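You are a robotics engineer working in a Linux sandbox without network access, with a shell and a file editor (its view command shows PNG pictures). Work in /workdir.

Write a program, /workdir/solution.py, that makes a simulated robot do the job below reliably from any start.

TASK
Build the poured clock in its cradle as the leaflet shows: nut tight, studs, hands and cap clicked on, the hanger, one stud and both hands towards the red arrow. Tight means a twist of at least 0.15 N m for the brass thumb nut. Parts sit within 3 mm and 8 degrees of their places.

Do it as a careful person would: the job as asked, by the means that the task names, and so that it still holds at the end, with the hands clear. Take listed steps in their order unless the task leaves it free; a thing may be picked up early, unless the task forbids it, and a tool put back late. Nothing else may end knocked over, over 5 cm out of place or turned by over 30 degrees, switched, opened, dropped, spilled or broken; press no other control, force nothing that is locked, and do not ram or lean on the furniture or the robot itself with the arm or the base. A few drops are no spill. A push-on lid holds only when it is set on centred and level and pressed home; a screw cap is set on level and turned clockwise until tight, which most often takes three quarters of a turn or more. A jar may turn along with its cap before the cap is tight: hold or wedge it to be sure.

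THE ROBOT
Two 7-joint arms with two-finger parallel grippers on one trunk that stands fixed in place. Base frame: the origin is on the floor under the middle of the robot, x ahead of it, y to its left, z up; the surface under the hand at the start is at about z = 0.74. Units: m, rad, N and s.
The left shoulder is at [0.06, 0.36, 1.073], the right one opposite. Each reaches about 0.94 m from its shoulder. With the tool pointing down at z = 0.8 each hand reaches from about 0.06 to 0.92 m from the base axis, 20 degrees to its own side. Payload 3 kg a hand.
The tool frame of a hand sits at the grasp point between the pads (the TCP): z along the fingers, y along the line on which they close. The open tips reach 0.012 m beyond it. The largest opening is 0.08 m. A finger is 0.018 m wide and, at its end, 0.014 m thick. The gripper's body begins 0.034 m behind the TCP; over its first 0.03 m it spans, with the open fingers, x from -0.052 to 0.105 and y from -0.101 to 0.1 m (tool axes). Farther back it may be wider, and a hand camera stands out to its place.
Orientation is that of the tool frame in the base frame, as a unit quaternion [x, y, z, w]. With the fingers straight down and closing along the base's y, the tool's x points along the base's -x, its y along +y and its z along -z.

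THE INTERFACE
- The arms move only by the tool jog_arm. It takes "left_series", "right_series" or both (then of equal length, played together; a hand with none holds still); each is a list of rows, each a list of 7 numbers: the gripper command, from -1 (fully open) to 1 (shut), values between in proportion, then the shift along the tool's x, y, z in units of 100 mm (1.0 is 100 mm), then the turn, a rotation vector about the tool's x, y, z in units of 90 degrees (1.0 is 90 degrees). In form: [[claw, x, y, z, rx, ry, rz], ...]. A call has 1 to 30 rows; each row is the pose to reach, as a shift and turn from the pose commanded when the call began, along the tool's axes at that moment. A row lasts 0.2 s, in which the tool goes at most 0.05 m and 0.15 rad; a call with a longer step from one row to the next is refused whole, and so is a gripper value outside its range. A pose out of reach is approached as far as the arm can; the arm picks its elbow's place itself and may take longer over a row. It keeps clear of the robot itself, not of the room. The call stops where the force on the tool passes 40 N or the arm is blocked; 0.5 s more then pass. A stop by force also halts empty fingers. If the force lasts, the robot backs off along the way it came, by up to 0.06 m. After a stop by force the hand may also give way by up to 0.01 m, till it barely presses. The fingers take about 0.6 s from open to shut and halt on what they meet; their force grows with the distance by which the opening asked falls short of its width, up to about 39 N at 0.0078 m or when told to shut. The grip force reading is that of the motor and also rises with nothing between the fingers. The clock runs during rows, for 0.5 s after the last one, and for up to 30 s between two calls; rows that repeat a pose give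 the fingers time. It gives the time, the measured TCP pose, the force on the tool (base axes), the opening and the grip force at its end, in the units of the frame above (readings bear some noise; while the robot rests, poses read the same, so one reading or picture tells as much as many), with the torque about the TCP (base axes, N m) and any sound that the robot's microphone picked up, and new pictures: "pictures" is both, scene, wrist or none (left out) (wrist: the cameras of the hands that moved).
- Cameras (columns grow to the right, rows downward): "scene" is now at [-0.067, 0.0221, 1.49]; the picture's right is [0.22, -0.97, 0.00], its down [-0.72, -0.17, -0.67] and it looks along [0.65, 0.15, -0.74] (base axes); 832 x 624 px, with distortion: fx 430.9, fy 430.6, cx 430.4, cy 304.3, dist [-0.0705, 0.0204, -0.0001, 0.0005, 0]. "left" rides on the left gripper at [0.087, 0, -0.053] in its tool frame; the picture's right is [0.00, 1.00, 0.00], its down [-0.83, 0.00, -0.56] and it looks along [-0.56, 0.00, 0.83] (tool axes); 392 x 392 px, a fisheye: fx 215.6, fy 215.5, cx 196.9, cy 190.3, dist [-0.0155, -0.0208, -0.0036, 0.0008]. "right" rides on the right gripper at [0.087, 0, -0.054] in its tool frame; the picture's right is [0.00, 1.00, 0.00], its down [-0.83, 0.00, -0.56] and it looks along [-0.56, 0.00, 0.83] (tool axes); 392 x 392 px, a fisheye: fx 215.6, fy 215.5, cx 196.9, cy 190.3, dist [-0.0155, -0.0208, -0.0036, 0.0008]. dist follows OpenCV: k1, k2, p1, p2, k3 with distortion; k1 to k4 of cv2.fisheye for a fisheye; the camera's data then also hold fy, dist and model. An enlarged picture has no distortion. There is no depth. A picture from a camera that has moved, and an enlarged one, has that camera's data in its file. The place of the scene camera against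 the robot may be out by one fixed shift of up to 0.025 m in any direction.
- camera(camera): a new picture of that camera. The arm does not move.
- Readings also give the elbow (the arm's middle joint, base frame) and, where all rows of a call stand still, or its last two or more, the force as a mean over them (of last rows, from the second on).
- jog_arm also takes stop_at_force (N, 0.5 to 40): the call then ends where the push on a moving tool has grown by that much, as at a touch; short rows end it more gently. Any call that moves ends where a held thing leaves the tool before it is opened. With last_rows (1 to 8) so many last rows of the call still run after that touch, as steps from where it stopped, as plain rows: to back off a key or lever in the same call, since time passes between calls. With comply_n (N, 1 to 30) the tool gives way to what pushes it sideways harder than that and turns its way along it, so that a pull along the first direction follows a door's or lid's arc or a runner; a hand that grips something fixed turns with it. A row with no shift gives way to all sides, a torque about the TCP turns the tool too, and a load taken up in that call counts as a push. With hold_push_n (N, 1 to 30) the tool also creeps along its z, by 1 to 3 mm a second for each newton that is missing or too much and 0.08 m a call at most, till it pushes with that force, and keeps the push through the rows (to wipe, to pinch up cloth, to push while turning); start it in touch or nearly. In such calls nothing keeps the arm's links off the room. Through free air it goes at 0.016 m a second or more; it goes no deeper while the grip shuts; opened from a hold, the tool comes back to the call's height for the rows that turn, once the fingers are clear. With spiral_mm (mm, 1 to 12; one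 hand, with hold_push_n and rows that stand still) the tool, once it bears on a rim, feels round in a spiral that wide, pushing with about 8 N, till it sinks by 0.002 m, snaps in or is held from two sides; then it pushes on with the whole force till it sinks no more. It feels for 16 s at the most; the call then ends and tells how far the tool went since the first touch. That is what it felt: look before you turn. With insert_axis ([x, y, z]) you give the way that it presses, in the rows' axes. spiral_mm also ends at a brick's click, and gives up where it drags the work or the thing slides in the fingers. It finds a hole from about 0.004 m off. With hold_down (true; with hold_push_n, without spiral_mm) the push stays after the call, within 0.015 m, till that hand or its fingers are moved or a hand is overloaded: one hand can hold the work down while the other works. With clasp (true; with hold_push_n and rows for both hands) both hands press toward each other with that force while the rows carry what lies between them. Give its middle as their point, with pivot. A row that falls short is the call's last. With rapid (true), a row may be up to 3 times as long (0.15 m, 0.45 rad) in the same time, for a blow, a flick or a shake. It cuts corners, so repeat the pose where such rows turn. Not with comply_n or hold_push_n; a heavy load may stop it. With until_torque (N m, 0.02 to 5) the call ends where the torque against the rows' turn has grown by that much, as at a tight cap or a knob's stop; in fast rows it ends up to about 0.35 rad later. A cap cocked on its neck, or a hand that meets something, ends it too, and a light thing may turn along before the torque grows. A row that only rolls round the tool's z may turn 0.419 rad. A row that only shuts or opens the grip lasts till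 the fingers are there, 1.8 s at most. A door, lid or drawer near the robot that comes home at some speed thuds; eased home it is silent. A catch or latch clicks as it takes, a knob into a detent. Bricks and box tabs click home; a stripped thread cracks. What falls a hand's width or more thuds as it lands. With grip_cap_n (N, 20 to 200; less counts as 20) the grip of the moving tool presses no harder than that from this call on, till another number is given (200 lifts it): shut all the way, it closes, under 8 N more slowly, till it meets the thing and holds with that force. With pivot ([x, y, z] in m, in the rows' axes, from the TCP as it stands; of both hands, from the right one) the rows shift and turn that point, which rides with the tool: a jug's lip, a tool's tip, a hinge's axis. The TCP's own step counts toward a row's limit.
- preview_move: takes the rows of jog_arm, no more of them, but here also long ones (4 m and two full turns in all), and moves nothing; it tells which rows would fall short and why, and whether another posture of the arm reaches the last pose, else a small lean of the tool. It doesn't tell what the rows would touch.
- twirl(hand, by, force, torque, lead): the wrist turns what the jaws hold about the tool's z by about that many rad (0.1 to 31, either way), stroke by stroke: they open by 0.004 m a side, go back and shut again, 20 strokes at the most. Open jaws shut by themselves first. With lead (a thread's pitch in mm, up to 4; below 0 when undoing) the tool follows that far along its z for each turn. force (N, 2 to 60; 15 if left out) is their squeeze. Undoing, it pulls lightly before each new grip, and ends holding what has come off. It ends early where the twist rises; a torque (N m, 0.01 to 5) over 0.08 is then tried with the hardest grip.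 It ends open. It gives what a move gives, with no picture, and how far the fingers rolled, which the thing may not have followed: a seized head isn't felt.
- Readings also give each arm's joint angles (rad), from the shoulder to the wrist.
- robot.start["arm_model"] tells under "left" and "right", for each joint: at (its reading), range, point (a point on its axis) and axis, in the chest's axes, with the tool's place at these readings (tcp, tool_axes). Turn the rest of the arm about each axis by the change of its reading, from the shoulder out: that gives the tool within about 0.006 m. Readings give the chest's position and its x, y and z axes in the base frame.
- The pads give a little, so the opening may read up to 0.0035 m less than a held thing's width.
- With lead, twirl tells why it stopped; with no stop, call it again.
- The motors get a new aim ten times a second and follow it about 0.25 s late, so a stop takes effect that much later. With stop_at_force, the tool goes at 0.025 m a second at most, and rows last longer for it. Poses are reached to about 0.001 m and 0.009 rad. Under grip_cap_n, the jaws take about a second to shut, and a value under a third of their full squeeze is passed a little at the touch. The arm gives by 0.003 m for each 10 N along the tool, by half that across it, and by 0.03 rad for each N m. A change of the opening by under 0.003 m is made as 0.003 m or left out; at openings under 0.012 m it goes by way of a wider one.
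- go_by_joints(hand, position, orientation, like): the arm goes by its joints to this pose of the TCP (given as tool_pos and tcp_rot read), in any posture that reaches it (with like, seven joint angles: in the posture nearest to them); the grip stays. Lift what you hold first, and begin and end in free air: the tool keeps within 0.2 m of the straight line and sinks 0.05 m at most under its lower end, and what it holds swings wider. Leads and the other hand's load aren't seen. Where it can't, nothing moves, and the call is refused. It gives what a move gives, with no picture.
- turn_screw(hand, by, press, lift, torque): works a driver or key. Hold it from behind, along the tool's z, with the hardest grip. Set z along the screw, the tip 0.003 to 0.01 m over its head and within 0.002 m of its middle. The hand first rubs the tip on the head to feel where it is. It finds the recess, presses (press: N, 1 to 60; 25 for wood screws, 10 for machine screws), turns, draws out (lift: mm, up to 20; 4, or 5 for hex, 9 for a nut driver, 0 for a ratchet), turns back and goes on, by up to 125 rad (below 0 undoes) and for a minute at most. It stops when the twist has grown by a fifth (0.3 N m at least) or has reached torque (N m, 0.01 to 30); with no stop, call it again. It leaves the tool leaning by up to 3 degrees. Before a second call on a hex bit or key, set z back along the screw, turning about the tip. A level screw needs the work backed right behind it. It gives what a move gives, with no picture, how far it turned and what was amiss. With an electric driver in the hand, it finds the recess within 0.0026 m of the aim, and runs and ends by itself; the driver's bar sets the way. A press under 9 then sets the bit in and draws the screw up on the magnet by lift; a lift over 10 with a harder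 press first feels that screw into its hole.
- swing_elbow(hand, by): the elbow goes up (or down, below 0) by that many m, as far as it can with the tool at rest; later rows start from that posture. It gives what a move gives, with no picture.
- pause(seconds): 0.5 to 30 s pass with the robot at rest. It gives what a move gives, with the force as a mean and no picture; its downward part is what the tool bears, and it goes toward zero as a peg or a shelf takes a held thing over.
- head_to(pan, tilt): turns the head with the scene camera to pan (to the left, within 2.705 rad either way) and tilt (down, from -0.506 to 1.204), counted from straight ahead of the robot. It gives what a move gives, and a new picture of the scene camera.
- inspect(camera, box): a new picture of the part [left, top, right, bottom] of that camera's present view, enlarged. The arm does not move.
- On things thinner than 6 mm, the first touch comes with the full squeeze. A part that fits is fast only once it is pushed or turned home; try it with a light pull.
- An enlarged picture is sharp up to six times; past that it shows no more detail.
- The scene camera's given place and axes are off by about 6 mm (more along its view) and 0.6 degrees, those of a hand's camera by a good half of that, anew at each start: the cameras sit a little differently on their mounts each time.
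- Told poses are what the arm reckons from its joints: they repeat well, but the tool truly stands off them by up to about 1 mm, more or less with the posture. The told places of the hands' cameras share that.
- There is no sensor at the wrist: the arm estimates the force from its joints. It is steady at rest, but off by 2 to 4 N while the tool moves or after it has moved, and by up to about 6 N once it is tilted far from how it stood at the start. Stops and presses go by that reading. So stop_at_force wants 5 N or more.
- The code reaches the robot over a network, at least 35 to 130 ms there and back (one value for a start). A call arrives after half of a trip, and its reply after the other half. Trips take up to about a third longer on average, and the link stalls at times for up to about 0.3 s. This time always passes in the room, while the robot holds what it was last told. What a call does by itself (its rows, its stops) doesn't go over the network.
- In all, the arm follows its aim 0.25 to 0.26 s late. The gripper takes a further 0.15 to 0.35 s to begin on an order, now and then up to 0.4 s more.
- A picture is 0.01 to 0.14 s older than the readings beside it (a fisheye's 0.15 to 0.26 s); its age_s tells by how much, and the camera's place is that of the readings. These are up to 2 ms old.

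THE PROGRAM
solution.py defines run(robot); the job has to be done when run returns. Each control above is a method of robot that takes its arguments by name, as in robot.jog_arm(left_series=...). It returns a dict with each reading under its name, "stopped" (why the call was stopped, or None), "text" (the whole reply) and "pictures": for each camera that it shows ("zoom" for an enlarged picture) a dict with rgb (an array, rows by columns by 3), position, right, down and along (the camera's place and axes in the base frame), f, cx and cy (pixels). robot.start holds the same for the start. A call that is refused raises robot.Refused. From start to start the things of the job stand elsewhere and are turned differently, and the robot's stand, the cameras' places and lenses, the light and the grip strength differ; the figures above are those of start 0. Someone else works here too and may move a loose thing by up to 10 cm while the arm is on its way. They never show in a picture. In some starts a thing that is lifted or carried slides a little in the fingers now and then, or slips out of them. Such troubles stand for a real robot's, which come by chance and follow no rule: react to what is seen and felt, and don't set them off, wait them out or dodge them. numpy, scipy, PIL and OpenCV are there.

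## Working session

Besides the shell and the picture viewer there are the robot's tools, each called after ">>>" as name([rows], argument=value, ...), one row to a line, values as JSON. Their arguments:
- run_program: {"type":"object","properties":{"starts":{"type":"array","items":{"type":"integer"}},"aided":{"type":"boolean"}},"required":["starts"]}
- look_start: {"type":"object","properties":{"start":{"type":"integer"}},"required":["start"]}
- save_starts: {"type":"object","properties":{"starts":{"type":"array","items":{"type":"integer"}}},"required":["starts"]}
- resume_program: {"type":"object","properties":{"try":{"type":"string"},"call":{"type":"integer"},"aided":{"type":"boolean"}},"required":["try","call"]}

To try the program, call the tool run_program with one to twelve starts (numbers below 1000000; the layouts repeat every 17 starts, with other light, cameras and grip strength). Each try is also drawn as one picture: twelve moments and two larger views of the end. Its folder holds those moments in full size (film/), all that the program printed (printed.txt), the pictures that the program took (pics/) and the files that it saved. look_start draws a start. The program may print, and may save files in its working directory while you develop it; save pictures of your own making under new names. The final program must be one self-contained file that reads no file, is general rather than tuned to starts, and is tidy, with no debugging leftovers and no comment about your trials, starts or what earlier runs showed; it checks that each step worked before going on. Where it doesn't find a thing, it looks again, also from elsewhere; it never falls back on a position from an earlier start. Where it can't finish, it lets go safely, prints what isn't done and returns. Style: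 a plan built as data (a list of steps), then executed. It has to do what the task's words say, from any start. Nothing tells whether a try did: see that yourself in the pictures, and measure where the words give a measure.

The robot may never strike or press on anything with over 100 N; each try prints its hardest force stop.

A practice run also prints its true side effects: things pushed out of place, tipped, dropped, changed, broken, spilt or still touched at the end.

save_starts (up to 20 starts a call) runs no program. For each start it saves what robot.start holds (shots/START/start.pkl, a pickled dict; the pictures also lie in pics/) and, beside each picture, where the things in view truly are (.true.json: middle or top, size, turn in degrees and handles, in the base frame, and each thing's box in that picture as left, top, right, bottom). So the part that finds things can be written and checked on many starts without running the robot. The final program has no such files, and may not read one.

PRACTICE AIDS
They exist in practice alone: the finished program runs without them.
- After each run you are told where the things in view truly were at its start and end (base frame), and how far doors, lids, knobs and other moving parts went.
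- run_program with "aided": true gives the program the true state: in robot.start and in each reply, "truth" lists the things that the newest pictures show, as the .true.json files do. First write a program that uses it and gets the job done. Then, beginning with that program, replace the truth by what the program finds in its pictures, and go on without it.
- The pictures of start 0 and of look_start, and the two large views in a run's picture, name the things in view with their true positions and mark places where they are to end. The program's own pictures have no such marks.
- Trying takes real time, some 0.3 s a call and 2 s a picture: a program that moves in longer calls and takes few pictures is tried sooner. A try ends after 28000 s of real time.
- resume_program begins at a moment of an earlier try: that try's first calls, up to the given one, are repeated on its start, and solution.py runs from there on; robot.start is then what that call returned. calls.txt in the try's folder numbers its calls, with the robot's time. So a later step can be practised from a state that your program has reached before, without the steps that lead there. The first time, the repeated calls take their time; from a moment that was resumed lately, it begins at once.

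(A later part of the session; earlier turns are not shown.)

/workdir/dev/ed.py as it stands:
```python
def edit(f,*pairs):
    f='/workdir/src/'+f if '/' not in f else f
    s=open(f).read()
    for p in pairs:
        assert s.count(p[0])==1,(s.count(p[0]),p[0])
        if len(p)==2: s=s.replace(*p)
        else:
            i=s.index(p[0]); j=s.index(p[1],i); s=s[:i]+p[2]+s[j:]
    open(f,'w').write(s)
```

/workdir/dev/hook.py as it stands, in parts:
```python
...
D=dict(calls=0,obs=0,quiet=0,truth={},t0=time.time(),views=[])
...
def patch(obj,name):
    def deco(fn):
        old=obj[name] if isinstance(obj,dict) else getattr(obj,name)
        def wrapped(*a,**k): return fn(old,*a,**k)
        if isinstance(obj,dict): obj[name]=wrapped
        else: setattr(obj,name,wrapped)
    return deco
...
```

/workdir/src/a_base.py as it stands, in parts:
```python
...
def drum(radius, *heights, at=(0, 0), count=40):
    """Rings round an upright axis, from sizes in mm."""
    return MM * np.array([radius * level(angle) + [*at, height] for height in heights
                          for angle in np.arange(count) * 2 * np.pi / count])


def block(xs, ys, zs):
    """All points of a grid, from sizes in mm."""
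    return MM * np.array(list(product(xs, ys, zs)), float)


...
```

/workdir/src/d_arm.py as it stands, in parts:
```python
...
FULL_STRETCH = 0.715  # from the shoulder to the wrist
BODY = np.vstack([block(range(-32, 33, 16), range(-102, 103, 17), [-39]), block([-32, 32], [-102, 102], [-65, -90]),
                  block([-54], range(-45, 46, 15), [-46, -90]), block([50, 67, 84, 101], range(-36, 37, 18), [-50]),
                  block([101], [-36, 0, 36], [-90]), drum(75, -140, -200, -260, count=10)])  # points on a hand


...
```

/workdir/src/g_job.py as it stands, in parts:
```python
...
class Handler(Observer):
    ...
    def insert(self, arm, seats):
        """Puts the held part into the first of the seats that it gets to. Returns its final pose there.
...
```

>>> resume_program(try="059_start229", call=510, aided=true)

```text
start 229: the program ran to its end; ended at 1400 s after 119 calls; force stops 0; side effects: none; picture: runs/061_start229/film.png
truly, at the start (base frame, m): clock cradle middle [0.756, 0.108, 0.763], turned -14.0 degrees; black clock movement middle [0.503, 0.332, 0.768], turned 131.0 degrees; poured clock face middle [0.745, 0.414, 0.782], turned -96.0 degrees; brass thumb nut middle [0.592, -0.136, 0.753], turned -121.0 degrees; brass hour stud middle [0.701, -0.089, 0.756], turned -61.0 degrees; brass hour stud middle [0.863, -0.103, 0.756], turned -124.0 degrees; brass hour stud middle [0.781, -0.284, 0.756], turned 47.0 degrees; brass hour stud middle [0.898, -0.134, 0.747], turned 165.0 degrees; short yellow hand middle [0.681, -0.124, 0.759], turned -89.0 degrees; long white hand middle [0.691, -0.184, 0.759], turned -89.0 degrees; red centre cap middle [0.752, -0.148, 0.753], turned 152.0 degrees; clock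 hand board middle [0.72, -0.189, 0.749], turned -89.0 degrees; clock face board middle [0.695, 0.42, 0.759], turned -96.0 degrees
truly, at the end (base frame, m): clock cradle middle [0.756, 0.108, 0.763], turned -14.0 degrees; black clock movement middle [0.754, 0.102, 0.794], turned -14.0 degrees; poured clock face middle [0.752, 0.094, 0.789], turned -104.0 degrees; brass thumb nut middle [0.752, 0.094, 0.796], turned -102.0 degrees; brass hour stud middle [0.821, 0.076, 0.794], turned 0.0 degrees; brass hour stud middle [0.735, 0.025, 0.794], turned -93.0 degrees; brass hour stud middle [0.77, 0.162, 0.794], turned 76.0 degrees; brass hour stud middle [0.684, 0.111, 0.794], turned 91.0 degrees; short yellow hand middle [0.756, 0.111, 0.805], turned -15.0 degrees; long white hand middle [0.758, 0.12, 0.811], turned -14.0 degrees; red centre cap middle [0.752, 0.094, 0.818], turned 84.0 degrees
cap clicked on: the cap has moved
The clock is built.
```

```bash
cd /workdir; grep "lower<insert" runs/060_start228/log.txt | awk 'NR%2==1' | cut -c1-100 | head -70
```

```text
519 1260s lower<insert l [628.7  88.7 836.8] hd -24 ln 0 rl -0 F[-2. -0.  2.] w11.5 stopped in row 5
525 1267s lower<insert l [628.7  89.  835.6] hd -24 ln 1 rl -0 F[-2.  0.  0.] w11.5 stopped in row 4
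531 1273s lower<insert l [628.8  89.3 834.5] hd -24 ln 0 rl -0 F[-1. -2.  2.] w11.5 stopped in row 5
537 1279s lower<insert l [627.5  90.3 837.4] hd -24 ln 1 rl -0 F[-1.  0.  1.] w11.5 stopped in row 3
543 1285s lower<insert l [629.   89.2 835.6] hd -24 ln 0 rl 0 F[-2. -1.  1.] w11.5 stopped in row 4 
549 1291s lower<insert l [626.8  89.2 837.1] hd -24 ln 0 rl 0 F[-1. -1.  2.] w11.5 stopped in row 3 
555 1297s lower<insert l [628.2  87.6 837.1] hd -24 ln 1 rl 0 F[-1. -1.  1.] w11.5 stopped in row 3 
561 1303s lower<insert l [626.6  88.7 837.2] hd -24 ln 1 rl 0 F[-1. -1.  1.] w11.5 stopped in row 3 
567 1310s lower<insert l [629.2  87.7 836.9] hd -24 ln 1 rl -0 F[-1.  0.  1.] w11.5 stopped in row 3
573 1316s lower<insert l [626.5  89.4 837.6] hd -24 ln 1 rl 0 F[-1. -1.  1.] w11.5 stopped in row 5 
579 1322s lower<insert l [626.2  88.2 837.2] hd -24 ln 1 rl -0 F[ 0. -1.  1.] w11.5 stopped in row 4
585 1329s lower<insert l [630.4  86.7 836.9] hd -24 ln 1 rl 0 F[-1.  0.  1.] w11.5 stopped in row 4 
591 1336s lower<insert l [627.8  86.1 837.1] hd -24 ln 0 rl -0 F[-0.  0.  1.] w11.5 stopped in row 4
597 1342s lower<insert l [626.1  86.8 837.3] hd -24 ln 1 rl -0 F[-1.  0.  1.] w11.5 stopped in row 3
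603 1348s lower<insert l [628.4  86.8 836.9] hd -24 ln 1 rl -0 F[-2.  0.  1.] w11.5 stopped in row 3
609 1355s lower<insert l [625.6  89.9 837.3] hd -24 ln 1 rl 0 F[-1. -0.  1.] w11.5 stopped in row 3 
615 1362s lower<insert l [625.4  88.5 837.3] hd -24 ln 1 rl -0 F[-0. -0.  0.] w11.5 stopped in row 4
621 1367s lower<insert l [630.6  86.7 836.9] hd -24 ln 1 rl 0 F[-0.  0.  1.] w11.5 stopped in row 3 
627 1373s lower<insert l [625.6  87.5 837.3] hd -24 ln 1 rl -0 F[-1. -0.  1.] w11.5 stopped in row 3
633 1380s lower<insert l [629.2  85.4 836.9] hd -24 ln 1 rl 0 F[-1.  0.  0.] w11.5 stopped in row 3 
649 1409s lower<insert l [628.4  90.  834. ] hd -23 ln -4 rl 0 F[-0.  0.  2.] w11.5 stopped in row 6
655 1416s lower<insert l [629.6  89.5 837.1] hd -24 ln -4 rl 0 F[-2. -1.  1.] w11.5 stopped in row 3
661 1421s lower<insert l [630.   90.9 836.8] hd -24 ln -4 rl -0 F[-0. -1.  3.] w11.5 stopped in row 
667 1428s lower<insert l [629.1  91.1 837. ] hd -23 ln -4 rl 0 F[-0. -0.  1.] w11.5 stopped in row 4
673 1434s lower<insert l [630.6  90.7 837. ] hd -24 ln -4 rl -0 F[-2. -0.  2.] w11.5 stopped in row 
679 1440s lower<insert l [628.6  90.8 837.1] hd -23 ln -4 rl 0 F[-1. -0.  2.] w11.5 stopped in row 3
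685 1446s lower<insert l [628.1  89.4 835.2] hd -24 ln -3 rl 0 F[-1. -1. -1.] w11.5 stopped in row 5
691 1453s lower<insert l [627.5  89.4 834. ] hd -24 ln -3 rl 0 F[-1. -1.  2.] w11.5 stopped in row 6
```

```bash
cd /workdir; python3 - <<'E'
import sys; sys.path.insert(0,'dev')
from ed import edit
edit('d_arm.py',("""BODY = np.vstack([block(range(-32, 33, 16), range(-102, 103, 17), [-39]), block([-32, 32], [-102, 102], [-65, -90]),
                  block([-54], range(-45, 46, 15), [-46, -90]), block([50, 67, 84, 101], range(-36, 37, 18), [-50]),
                  block([101], [-36, 0, 36], [-90]), drum(75, -140, -200, -260, count=10)])  # points on a hand
""","""BODY = np.vstack([  # points on a hand
    block([-16, 0, 16], range(-85, 86, 17), [-34]), block(range(-32, 33, 16), range(-102, 103, 17), [-39]),
    block([-32, 32], [-102, 102], [-65, -90]), block([-54], range(-45, 46, 15), [-46, -90]),
    block([50, 67, 84, 101], range(-36, 37, 18), [-50]), block([101], [-36, 0, 36], [-90]),
    drum(75, -140, -200, -260, count=10)])
"""))
E
rm -rf dev/__pycache__; dev/mk 3 7; awk 'length>120' src/*.py
```

```text
(no output)
```

>>> run_program(starts=[226], aided=true)

```text
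start 226: the program ran to its end; ended at 658 s after 226 calls; force stops 0; side effects: none; picture: runs/062_start226/film.png
truly, at the start (base frame, m): clock cradle middle [0.747, 0.002, 0.763], turned 0.0 degrees; black clock movement middle [0.568, 0.279, 0.772], turned -101.0 degrees; poured clock face middle [0.774, 0.276, 0.782], turned -89.0 degrees; brass thumb nut middle [0.564, -0.25, 0.749], turned 13.0 degrees; brass hour stud middle [0.8, -0.332, 0.756], turned -164.0 degrees; brass hour stud middle [0.782, -0.253, 0.756], turned 176.0 degrees; brass hour stud middle [0.666, -0.212, 0.756], turned -35.0 degrees; brass hour stud middle [0.791, -0.406, 0.756], turned -45.0 degrees; short yellow hand middle [0.686, -0.243, 0.759], turned -92.0 degrees; long white hand middle [0.693, -0.303, 0.759], turned -92.0 degrees; clock face board middle [0.724, 0.274, 0.759], turned -89.0 degrees; clock hand board middle [0.721, -0.309, 0.749], turned -92.0 degrees
truly, at the end (base frame, m): clock cradle middle [0.747, 0.002, 0.763], turned 0.0 degrees; black clock movement middle [0.747, -0.004, 0.794], turned 2.0 degrees; poured clock face middle [0.747, -0.013, 0.789], turned -89.0 degrees; brass thumb nut middle [0.747, -0.013, 0.796], turned -13.0 degrees; brass hour stud middle [0.8, -0.332, 0.756], turned -164.0 degrees; brass hour stud middle [0.782, -0.253, 0.756], turned 176.0 degrees; brass hour stud middle [0.666, -0.212, 0.756], turned -35.0 degrees; brass hour stud middle [0.791, -0.406, 0.756], turned -45.0 degrees; short yellow hand middle [0.686, -0.243, 0.759], turned -92.0 degrees; long white hand middle [0.693, -0.303, 0.759], turned -92.0 degrees; red centre cap middle [0.826, -0.176, 0.744], turned -116.0 degrees
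nut tight, a stud hole to the arrow: the nut has slipped out of the fingers
nut tight, a stud hole to the arrow: the nut has slipped out of the fingers
The clock is built.
```

```bash
cd /workdir; X="lower<insert" dev/lg 062_start226 3 3 | grep -v "s insert" | head -70; dev/mk 10 7
```

```text
=== step 3 at call 83 real 166s: nut tight, a stud hole to the arrow
 survey cra:[732 -13] fac:[755 -13] nut:[568 -254] stu:[664 -212],[789 -406],[780 -253],[798 -332],[738 -13] yel:[665 -242] whi:[668 -303] cap:[823 -1
 obs22 fitted<identify s0.78 [564.8 -250.3 744.9] y111.9 t27.0 d[-2.9 3.2 4.9] || nut[564, -250, 749]y103t28 stud[666, -212, 756]y55t0
 route 0.4s left cost 2.61 mid [0,0,11] pick [557.9 -249.3 759.7] hd -5 ln -27 rl -2 place [745.8 -11.5 813.3] hd 0 ln 0 rl 0
 obs24 spot<sight s0.83 [566.8 -248.3 744.8] y111.6 t27.8 d[1.9 2.1 0,] || nut[564, -250, 749]y103t28 stud[666, -212, 756]y55t0
 obs25 spot<sight s0.65 [566.7 -250.5 745,] y111.5 t27.8 d[0,-2.3 0.1] || nut[564, -250, 749]y103t28 stud[666, -212, 756]y55t0
100 221s lower<close_on l [559.8 -249.3 767,] hd -5 ln -27 rl -2 F[0,0,0] w32.8 
101 223s lower<close_on l [559.8 -249,758.3] hd -5 ln -27 rl -2 F[0,0,0] w32.8 
 !! stopped in row 4 (left hand): the held thing left the tool; the commanded pose is now the measured one
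>>> nut tight, a stud hole to the arrow: the nut has slipped out of the fingers
 survey cra:[730 -12] fac:[754 -12] nut:[568 -251] stu:[663 -210],[787 -404],[796 -330],[779 -252],[737 -13] yel:[663 -241] whi:[666 -301] cap:[822 -1
 obs26 fitted<identify s0.74 [566.3 -250.1 745.1] y111.1 t29.1 d[-1.4 0.5 5.1] || nut[565, -249, 750]y101t30 stud[666, -212, 756]y55t0
 obs28 fitted<identify s0.75 [566.4 -250,745.2] y119.6 t30.1 d[3.2 0.5 0.7] || nut[565, -249, 750]y101t30 stud[666, -212, 756]y55t0
 route 0.7s left cost 3.06 mid [0,0,11.7] pick [558.3 -249.2 760,] hd -11 ln -30 rl 3 place [745.8 -11.5 814,] hd -30 ln 0 rl 0
 obs30 spot<sight s0.82 [568.1 -248.3 745.3] y119.5 t30.0 d[1.7 1.7 0.1] || nut[565, -249, 750]y101t30 stud[666, -212, 756]y55t0
 obs31 spot<sight s0.66 [567.9 -250.1 745.6] y119.4 t30.0 d[0.2 -1.8 0.3] || nut[565, -249, 750]y101t30 stud[666, -212, 756]y55t0
123 280s lower<close_on l [559.8 -248.6 767.3] hd -11 ln -30 rl 2 F[-1,0,2] w32.0 
124 282s lower<close_on l [559.7 -249.1 759.5] hd -11 ln -30 rl 3 F[-3,0,1] w32.0 
 !! stopped in row 9 (left hand): the held thing left the tool; the commanded pose is now the measured one
>>> nut tight, a stud hole to the arrow: the nut has slipped out of the fingers
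 survey cra:[730 -13] fac:[754 -12] nut:[634 -121] stu:[663 -211],[797 -331],[779 -252],[788 -405],[738 -13] yel:[664 -242] whi:[666 -302] cap:[823 -1
 obs32 locate_nut<look_into s0.09 [740.3 -7.7 743.5] y90.3 t0.0 d[-5.5 3.8 0.9] || cradle[747, 2, 763]y90t0 face[747, -13, 789]y-10t0
 obs34 fitted<identify s0.15 [745.5 -22.1 794.8] y28.1 t32.0 d[0.2 -10.6 -3,] || face[747, -13, 789]y-10t0 movement[747, -5, 794]y90t0
 obs36 fitted<identify s0.23 [750.7 -19.6 795.4] y-134.3 t90.0 d[4.9 -3.5 -6.9] || face[747, -13, 789]y-10t0 movement[747, -5, 794]y90t0
 survey cra:[730 -13] fac:[754 -12] nut:[634 -121] stu:[663 -211],[788 -405],[797 -331],[779 -252],[738 -13] yel:[664 -242] whi:[667 -302] cap:[823 -1
 obs38 fitted<identify s0.82 [634,-121.7 739,] y0.0 t0.1 d[0.1 -1,-1,] || nut[635, -122, 744]y110t0 stud[666, -212, 756]y55t0
 route 0.1s right cost 0.97 mid [0,0,10.3] pick [634,-121.7 754.8] hd 45 ln 0 rl 0 place [745.8 -11.5 812.6] hd 0 ln 0 rl 0
 obs40 spot<sight s0.69 [634.5 -123,740.5] y0.0 t0.2 d[0.5 -1.3 1.5] || nut[635, -122, 744]y110t0 stud[666, -212, 756]y55t0
 obs41 spot<sight s0.81 [633.7 -122,739.7] y0.0 t0.0 d[0.8 1,0.9] || nut[635, -122, 744]y110t0 stud[666, -212, 756]y55t0
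160 358s lower<close_on r [633.6 -121.6 762.8] hd 45 ln 0 rl 0 F[-1,0,0] w32.0 
161 360s lower<close_on r [633.8 -121.8 754.4] hd 45 ln 0 rl 0 F[-1,0,1] w32.0 
 obs42 see_load<spot s0.88 [0.2 0.2 15.3] y-180.0 t179.4 d[0,0.2 0.4]
 obs43 spot<sight s0.74 [746.4 -15.3 792.5] y90.3 t0.0 d[0.6 -3.7 0.1] || face[747, -13, 789]y-10t0 movement[747, -5, 794]y90t0
 obs44 see_load<spot s0.86 [0.2 0.2 15.3] y-180.0 t179.6 d[0,0,0.1]
 obs45 spot<sight s0.75 [745.9 -13.7 791.4] y90.3 t0.0 d[0.5 1.6 -1.1] || face[747, -13, 789]y-10t0 movement[747, -5, 794]y90t0
171 379s lower<screw r [746.2 -13.4 806.9] hd 30 ln 0 rl 0 F[-2,1,-2] w32.8 
172 408s screw<fit_nut r [747.2 -13.4 806,] hd 29 ln 0 rl 0 F[-2,0,-2] w35.2 rolled 6.301 M[0.09, 0.07, 0.02]
173 409s lower<screw r [745.5 -13.7 807.2] hd 29 ln 0 rl 0 F[-2,0,0] w35.2 
174 438s screw<fit_nut r [745.9 -13.4 807,] hd 28 ln 0 rl 0 F[0,-1,-2] w35.0 rolled 6.301 M[0.09, 0.09, 0.09]
175 440s lower<screw r [745.6 -12.9 807,] hd 28 ln 0 rl 0 F[-2,-1,-1] w35.0 
176 469s screw<fit_nut r [745.6 -13.4 806.4] hd 27 ln 0 rl 0 F[-2,0,-2] w35.0 rolled 6.301 M[0.1, 0.37, 0.1]
177 470s lower<screw r [746.6 -13.6 806.5] hd 27 ln 0 rl 0 F[-2,0,-1] w35.0 
178 499s screw<fit_nut r [746.1 -13.4 806.3] hd 26 ln 0 rl 0 F[-2,0,-2] w34.9 rolled 6.301 M[0.1, 0.35, 0.1]
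 obs46 read_skew<align_face s0.96 [746.7 -13.1 785.9] y90.3 t0.0 d[0.9 -1.5 0.6] || face[747, -14, 789]y-13t0 nut[747, -13, 798]y99t0
 skew -13.5 (clock y90.3)
188 515s lower<align_face r [746.8 -13.2 807.8] hd 20 ln 0 rl 0 F[-1,0,0] w70.0 
189 517s lower<align_face r [746.6 -13.4 803.6] hd 20 ln 0 rl 0 F[-1,-1,3] w69.8 
190 519s align_face<fit_nut r [747.3 -13.8 803.7] hd 33 ln 0 rl 0 F[-3,0,1] w69.8 
 obs48 read_skew<align_face s0.96 [747.1 -13.5 785.7] y90.3 t0.0 d[0.5 0.5 0.2] || face[747, -14, 789]y0t0 nut[747, -13, 798]y99t0
 skew 0.5 (clock y90.3)
 obs50 locate_nut<screw s0.80 [746.2 -12.7 741,] y90.3 t0.0 d[0.9 0.8 0.7] || cradle[747, 2, 763]y90t0 face[747, -14, 789]y0t0
203 540s lower<screw r [746,-12.8 814.6] hd 27 ln 0 rl 0 F[-2,1,-2] w32.2 
204 542s lower<screw r [746.2 -12.6 806.2] hd 27 ln 0 rl 0 F[-1,1,-1] w32.2 
205 572s screw<fit_nut r [745.9 -13.3 805.5] hd 26 ln 0 rl 0 F[-1,0,0] w34.6 rolled 6.301 M[0.08, 0.25, 0.05]
206 573s lower<screw r [745.8 -12.9 806.7] hd 26 ln 0 rl 0 F[-1,-1,-1] w34.6 
207 602s screw<fit_nut r [745.8 -14.1 806.4] hd 24 ln 0 rl 0 F[1,0,0] w34.3 rolled 6.301 M[0.05, 0.17, 0.08]
208 604s lower<screw r [745.8 -12.2 805.4] hd 24 ln 0 rl 0 F[-1,-1,1] w34.3 
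209 617s screw<fit_nut r [745.9 -12.6 805.8] hd 6 ln 0 rl 0 F[0,1,-2] w34.6 the twist at the wrist rose to the torque asked for rolled 0.209 M[0.18, 0
210 618s lower<screw r [745.9 -12.6 805.8] hd 6 ln 0 rl 0 F[0,1,-2] w34.6 
211 631s screw<fit_nut r [746.1 -13.1 806.1] hd -3 ln 0 rl 0 F[-2,0,-2] w34.7 the twist at the wrist rose to the torque asked for rolled 0.035 M[0.13,
 obs52 locate_nut<fit_nut s0.85 [746.2 -12.4 739.6] y90.3 t0.0 d[0.9 1.2 -2.1] || cradle[747, 2, 763]y90t0 face[747, -13, 789]y1t0
 obs54 read_skew<fit_nut s0.96 [745.9 -12.9 785.6] y90.3 t0.0 d[-1.2 0.6 0.1] || face[747, -13, 789]y1t0 nut[747, -13, 796]y77t0
 skew 0.5 (clock y90.3)
>>> The clock is built.
=== end at call 226 real 684s
```

```bash
cd /workdir; cat > /tmp/x_begun.py <<'E'
@patch(_Job,'seat_part')
def _(old,self,*seats):
    if not D.get('once'): D['once']=1; self.begun=seats[0]
    return old(self,*seats)
E
EXTRA=/tmp/x_begun.py dev/mk 3 7 059_start226 3
```

```text
=== step 3 at call 80 real 185s: nut tight, a stud hole to the arrow
```

>>> resume_program(try="059_start226", call=108, aided=true)

```text
start 226: the program ran to its end; ended at 607 s after 72 calls; force stops 0; side effects: none; picture: runs/063_start226/film.png
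truly, at the start (base frame, m): clock cradle middle [0.747, 0.002, 0.763], turned 0.0 degrees; black clock movement middle [0.568, 0.279, 0.772], turned -101.0 degrees; poured clock face middle [0.774, 0.276, 0.782], turned -89.0 degrees; brass thumb nut middle [0.564, -0.25, 0.749], turned 13.0 degrees; brass hour stud middle [0.8, -0.332, 0.756], turned -164.0 degrees; brass hour stud middle [0.782, -0.253, 0.756], turned 176.0 degrees; brass hour stud middle [0.666, -0.212, 0.756], turned -35.0 degrees; brass hour stud middle [0.791, -0.406, 0.756], turned -45.0 degrees; short yellow hand middle [0.686, -0.243, 0.759], turned -92.0 degrees; long white hand middle [0.693, -0.303, 0.759], turned -92.0 degrees; clock face board middle [0.724, 0.274, 0.759], turned -89.0 degrees; clock hand board middle [0.721, -0.309, 0.749], turned -92.0 degrees
truly, at the end (base frame, m): clock cradle middle [0.747, 0.002, 0.763], turned 1.0 degrees; black clock movement middle [0.747, -0.004, 0.794], turned 2.0 degrees; poured clock face middle [0.747, -0.014, 0.789], turned -92.0 degrees; brass thumb nut middle [0.748, -0.013, 0.796], turned 20.0 degrees; brass hour stud middle [0.8, -0.332, 0.756], turned -164.0 degrees; brass hour stud middle [0.782, -0.253, 0.756], turned 176.0 degrees; brass hour stud middle [0.666, -0.212, 0.756], turned -35.0 degrees; brass hour stud middle [0.791, -0.406, 0.756], turned -45.0 degrees; short yellow hand middle [0.686, -0.243, 0.759], turned -92.0 degrees; long white hand middle [0.693, -0.303, 0.759], turned -92.0 degrees; red centre cap middle [0.826, -0.176, 0.744], turned -116.0 degrees
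The clock is built.
```

```bash
cd /workdir; X="lower<insert" dev/lg 063_start226 3 3 | grep -v "s insert" | head -70; dev/mk 10 7
```

```text
=== step 3 at call 80 real 191s: nut tight, a stud hole to the arrow
 survey cra:[732 -13] fac:[755 -12] nut:[753 -12] stu:[663 -212],[797 -332],[780 -253],[789 -406] yel:[664 -243] whi:[667 -304] cap:[823 -175]
 obs0 locate_nut<look_into s0.75 [746.6 -13,743.8] y90.3 t0.0 d[0.1 -1.2 1,] || cradle[747, 2, 763]y90t0 face[747, -13, 789]y-11t0
 obs2 locate_nut<screw s0.76 [746.4 -13.1 744.3] y90.3 t0.0 d[0.3 -1.3 1.5] || cradle[747, 2, 763]y90t0 face[747, -13, 789]y-11t0
94 265s lower<screw r [746.9 -12.6 814.8] hd 27 ln 0 rl 0 F[-1,0,1] w32.8 
95 267s lower<screw r [746.6 -12.6 807.9] hd 27 ln 0 rl 0 F[-2,-1,-1] w32.8 
96 327s screw<fit_nut r [747.7 -12.7 814.4] hd 1 ln 1 rl 0 F[-2,0,-3] w21.7 it has come off its thread and is still held rolled -5.725 M[0.07, 0.23, 0
 obs4 read_skew<align_face s0.95 [747.8 -12.6 785.7] y90.3 t0.0 d[1.1 0.9 -1.1] || face[748, -13, 789]y-9t0 movement[748, -4, 794]y91t0
 skew -9.5 (clock y90.3)
106 341s lower<align_face r [748.1 -12.5 808,] hd 22 ln 0 rl 0 F[0,-1,-1] w70.0 
107 343s lower<align_face r [748.3 -12.6 803.6] hd 22 ln 0 rl 0 F[-2,-1,3] w70.0 
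108 345s align_face<fit_nut r [748.4 -12.4 803.6] hd 32 ln 0 rl 0 F[-2,-1,3] w70.0 
 obs6 read_skew<align_face s0.95 [747.7 -12.1 785.5] y90.3 t0.0 d[0,0.5 0.1] || face[749, -12, 789]y0t0 movement[748, -4, 794]y91t0
 skew 0.0 (clock y90.3)
 obs8 locate_nut<screw s0.77 [747,-13.3 743.4] y90.3 t0.0 d[0.8 -1.2 1.9] || cradle[747, 2, 763]y91t0 face[749, -12, 789]y0t0
121 362s lower<screw r [747.3 -13.2 813.6] hd 26 ln 0 rl 0 F[-2,0,-1] w32.5 
122 364s lower<screw r [746.8 -13.3 805.7] hd 26 ln 0 rl 0 F[-2,-1,0] w32.5 
123 394s screw<fit_nut r [746.3 -13.5 805.1] hd 26 ln 0 rl 0 F[-2,0,-1] w34.9 rolled 6.301 M[0.03, 0.3, 0.02]
124 395s lower<screw r [747.2 -13.3 805.9] hd 26 ln 0 rl 0 F[-3,0,-1] w34.9 
125 425s screw<fit_nut r [747,-13.5 805.4] hd 25 ln 0 rl -1 F[-2,0,-2] w35.0 rolled 6.301 M[0.06, 0.21, 0.06]
126 426s lower<screw r [747,-13.3 805.7] hd 25 ln 0 rl 0 F[-2,0,-1] w35.0 
127 456s screw<fit_nut r [747.5 -12.7 805.6] hd 23 ln 0 rl 0 F[-1,-2,-2] w35.0 rolled 6.301 M[0.05, 0.17, 0.07]
128 457s lower<screw r [747.3 -13.6 806,] hd 23 ln 0 rl 0 F[0,-2,-1] w35.0 
129 487s screw<fit_nut r [746.6 -12.5 804.9] hd 22 ln 0 rl 0 F[-1,0,-2] w35.0 rolled 6.301 M[0.01, 0.18, 0.02]
130 488s lower<screw r [747.8 -13.6 805.8] hd 22 ln 0 rl 0 F[-1,-1,-3] w35.0 
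131 518s screw<fit_nut r [746.9 -13.1 805.4] hd 21 ln -1 rl 0 F[0,-1,-2] w35.0 rolled 6.301 M[0.07, 0.07, 0.03]
132 519s lower<screw r [747,-13.2 805.4] hd 21 ln 0 rl 0 F[-1,-2,-2] w35.0 
133 550s screw<fit_nut r [747.2 -13.4 804.8] hd 19 ln 0 rl 0 F[-2,-1,0] w35.0 rolled 6.301 M[0.13, 0.34, 0.02]
134 551s lower<screw r [747.4 -13.5 805.8] hd 19 ln 0 rl 0 F[-2,0,-1] w35.0 
135 565s screw<fit_nut r [746.9 -13.1 805.3] hd -20 ln 0 rl 0 F[-1,1,-2] w34.6 the twist at the wrist rose to the torque asked for rolled 0.367 M[0.15
136 566s lower<screw r [746.9 -13,805.4] hd -20 ln 0 rl 0 F[-1,1,-2] w34.6 
137 578s screw<fit_nut r [746.8 -12.9 805.5] hd -29 ln 0 rl 0 F[-2,-1,-2] w34.6 the twist at the wrist rose to the torque asked for rolled 0.035 M[0.0
 obs10 locate_nut<fit_nut s0.82 [746.6 -12.9 739.6] y90.3 t0.0 d[-1.2 0.8 -2,] || cradle[747, 2, 763]y91t0 face[747, -14, 789]y-2t0
 obs12 read_skew<fit_nut s0.95 [746.4 -13.7 785.5] y90.3 t0.0 d[-1.4 -1.5 0,] || face[747, -14, 789]y-2t0 nut[748, -13, 796]y110t0
 skew -2.5 (clock y90.3)
>>> The clock is built.
=== end at call 152 real 642s
```

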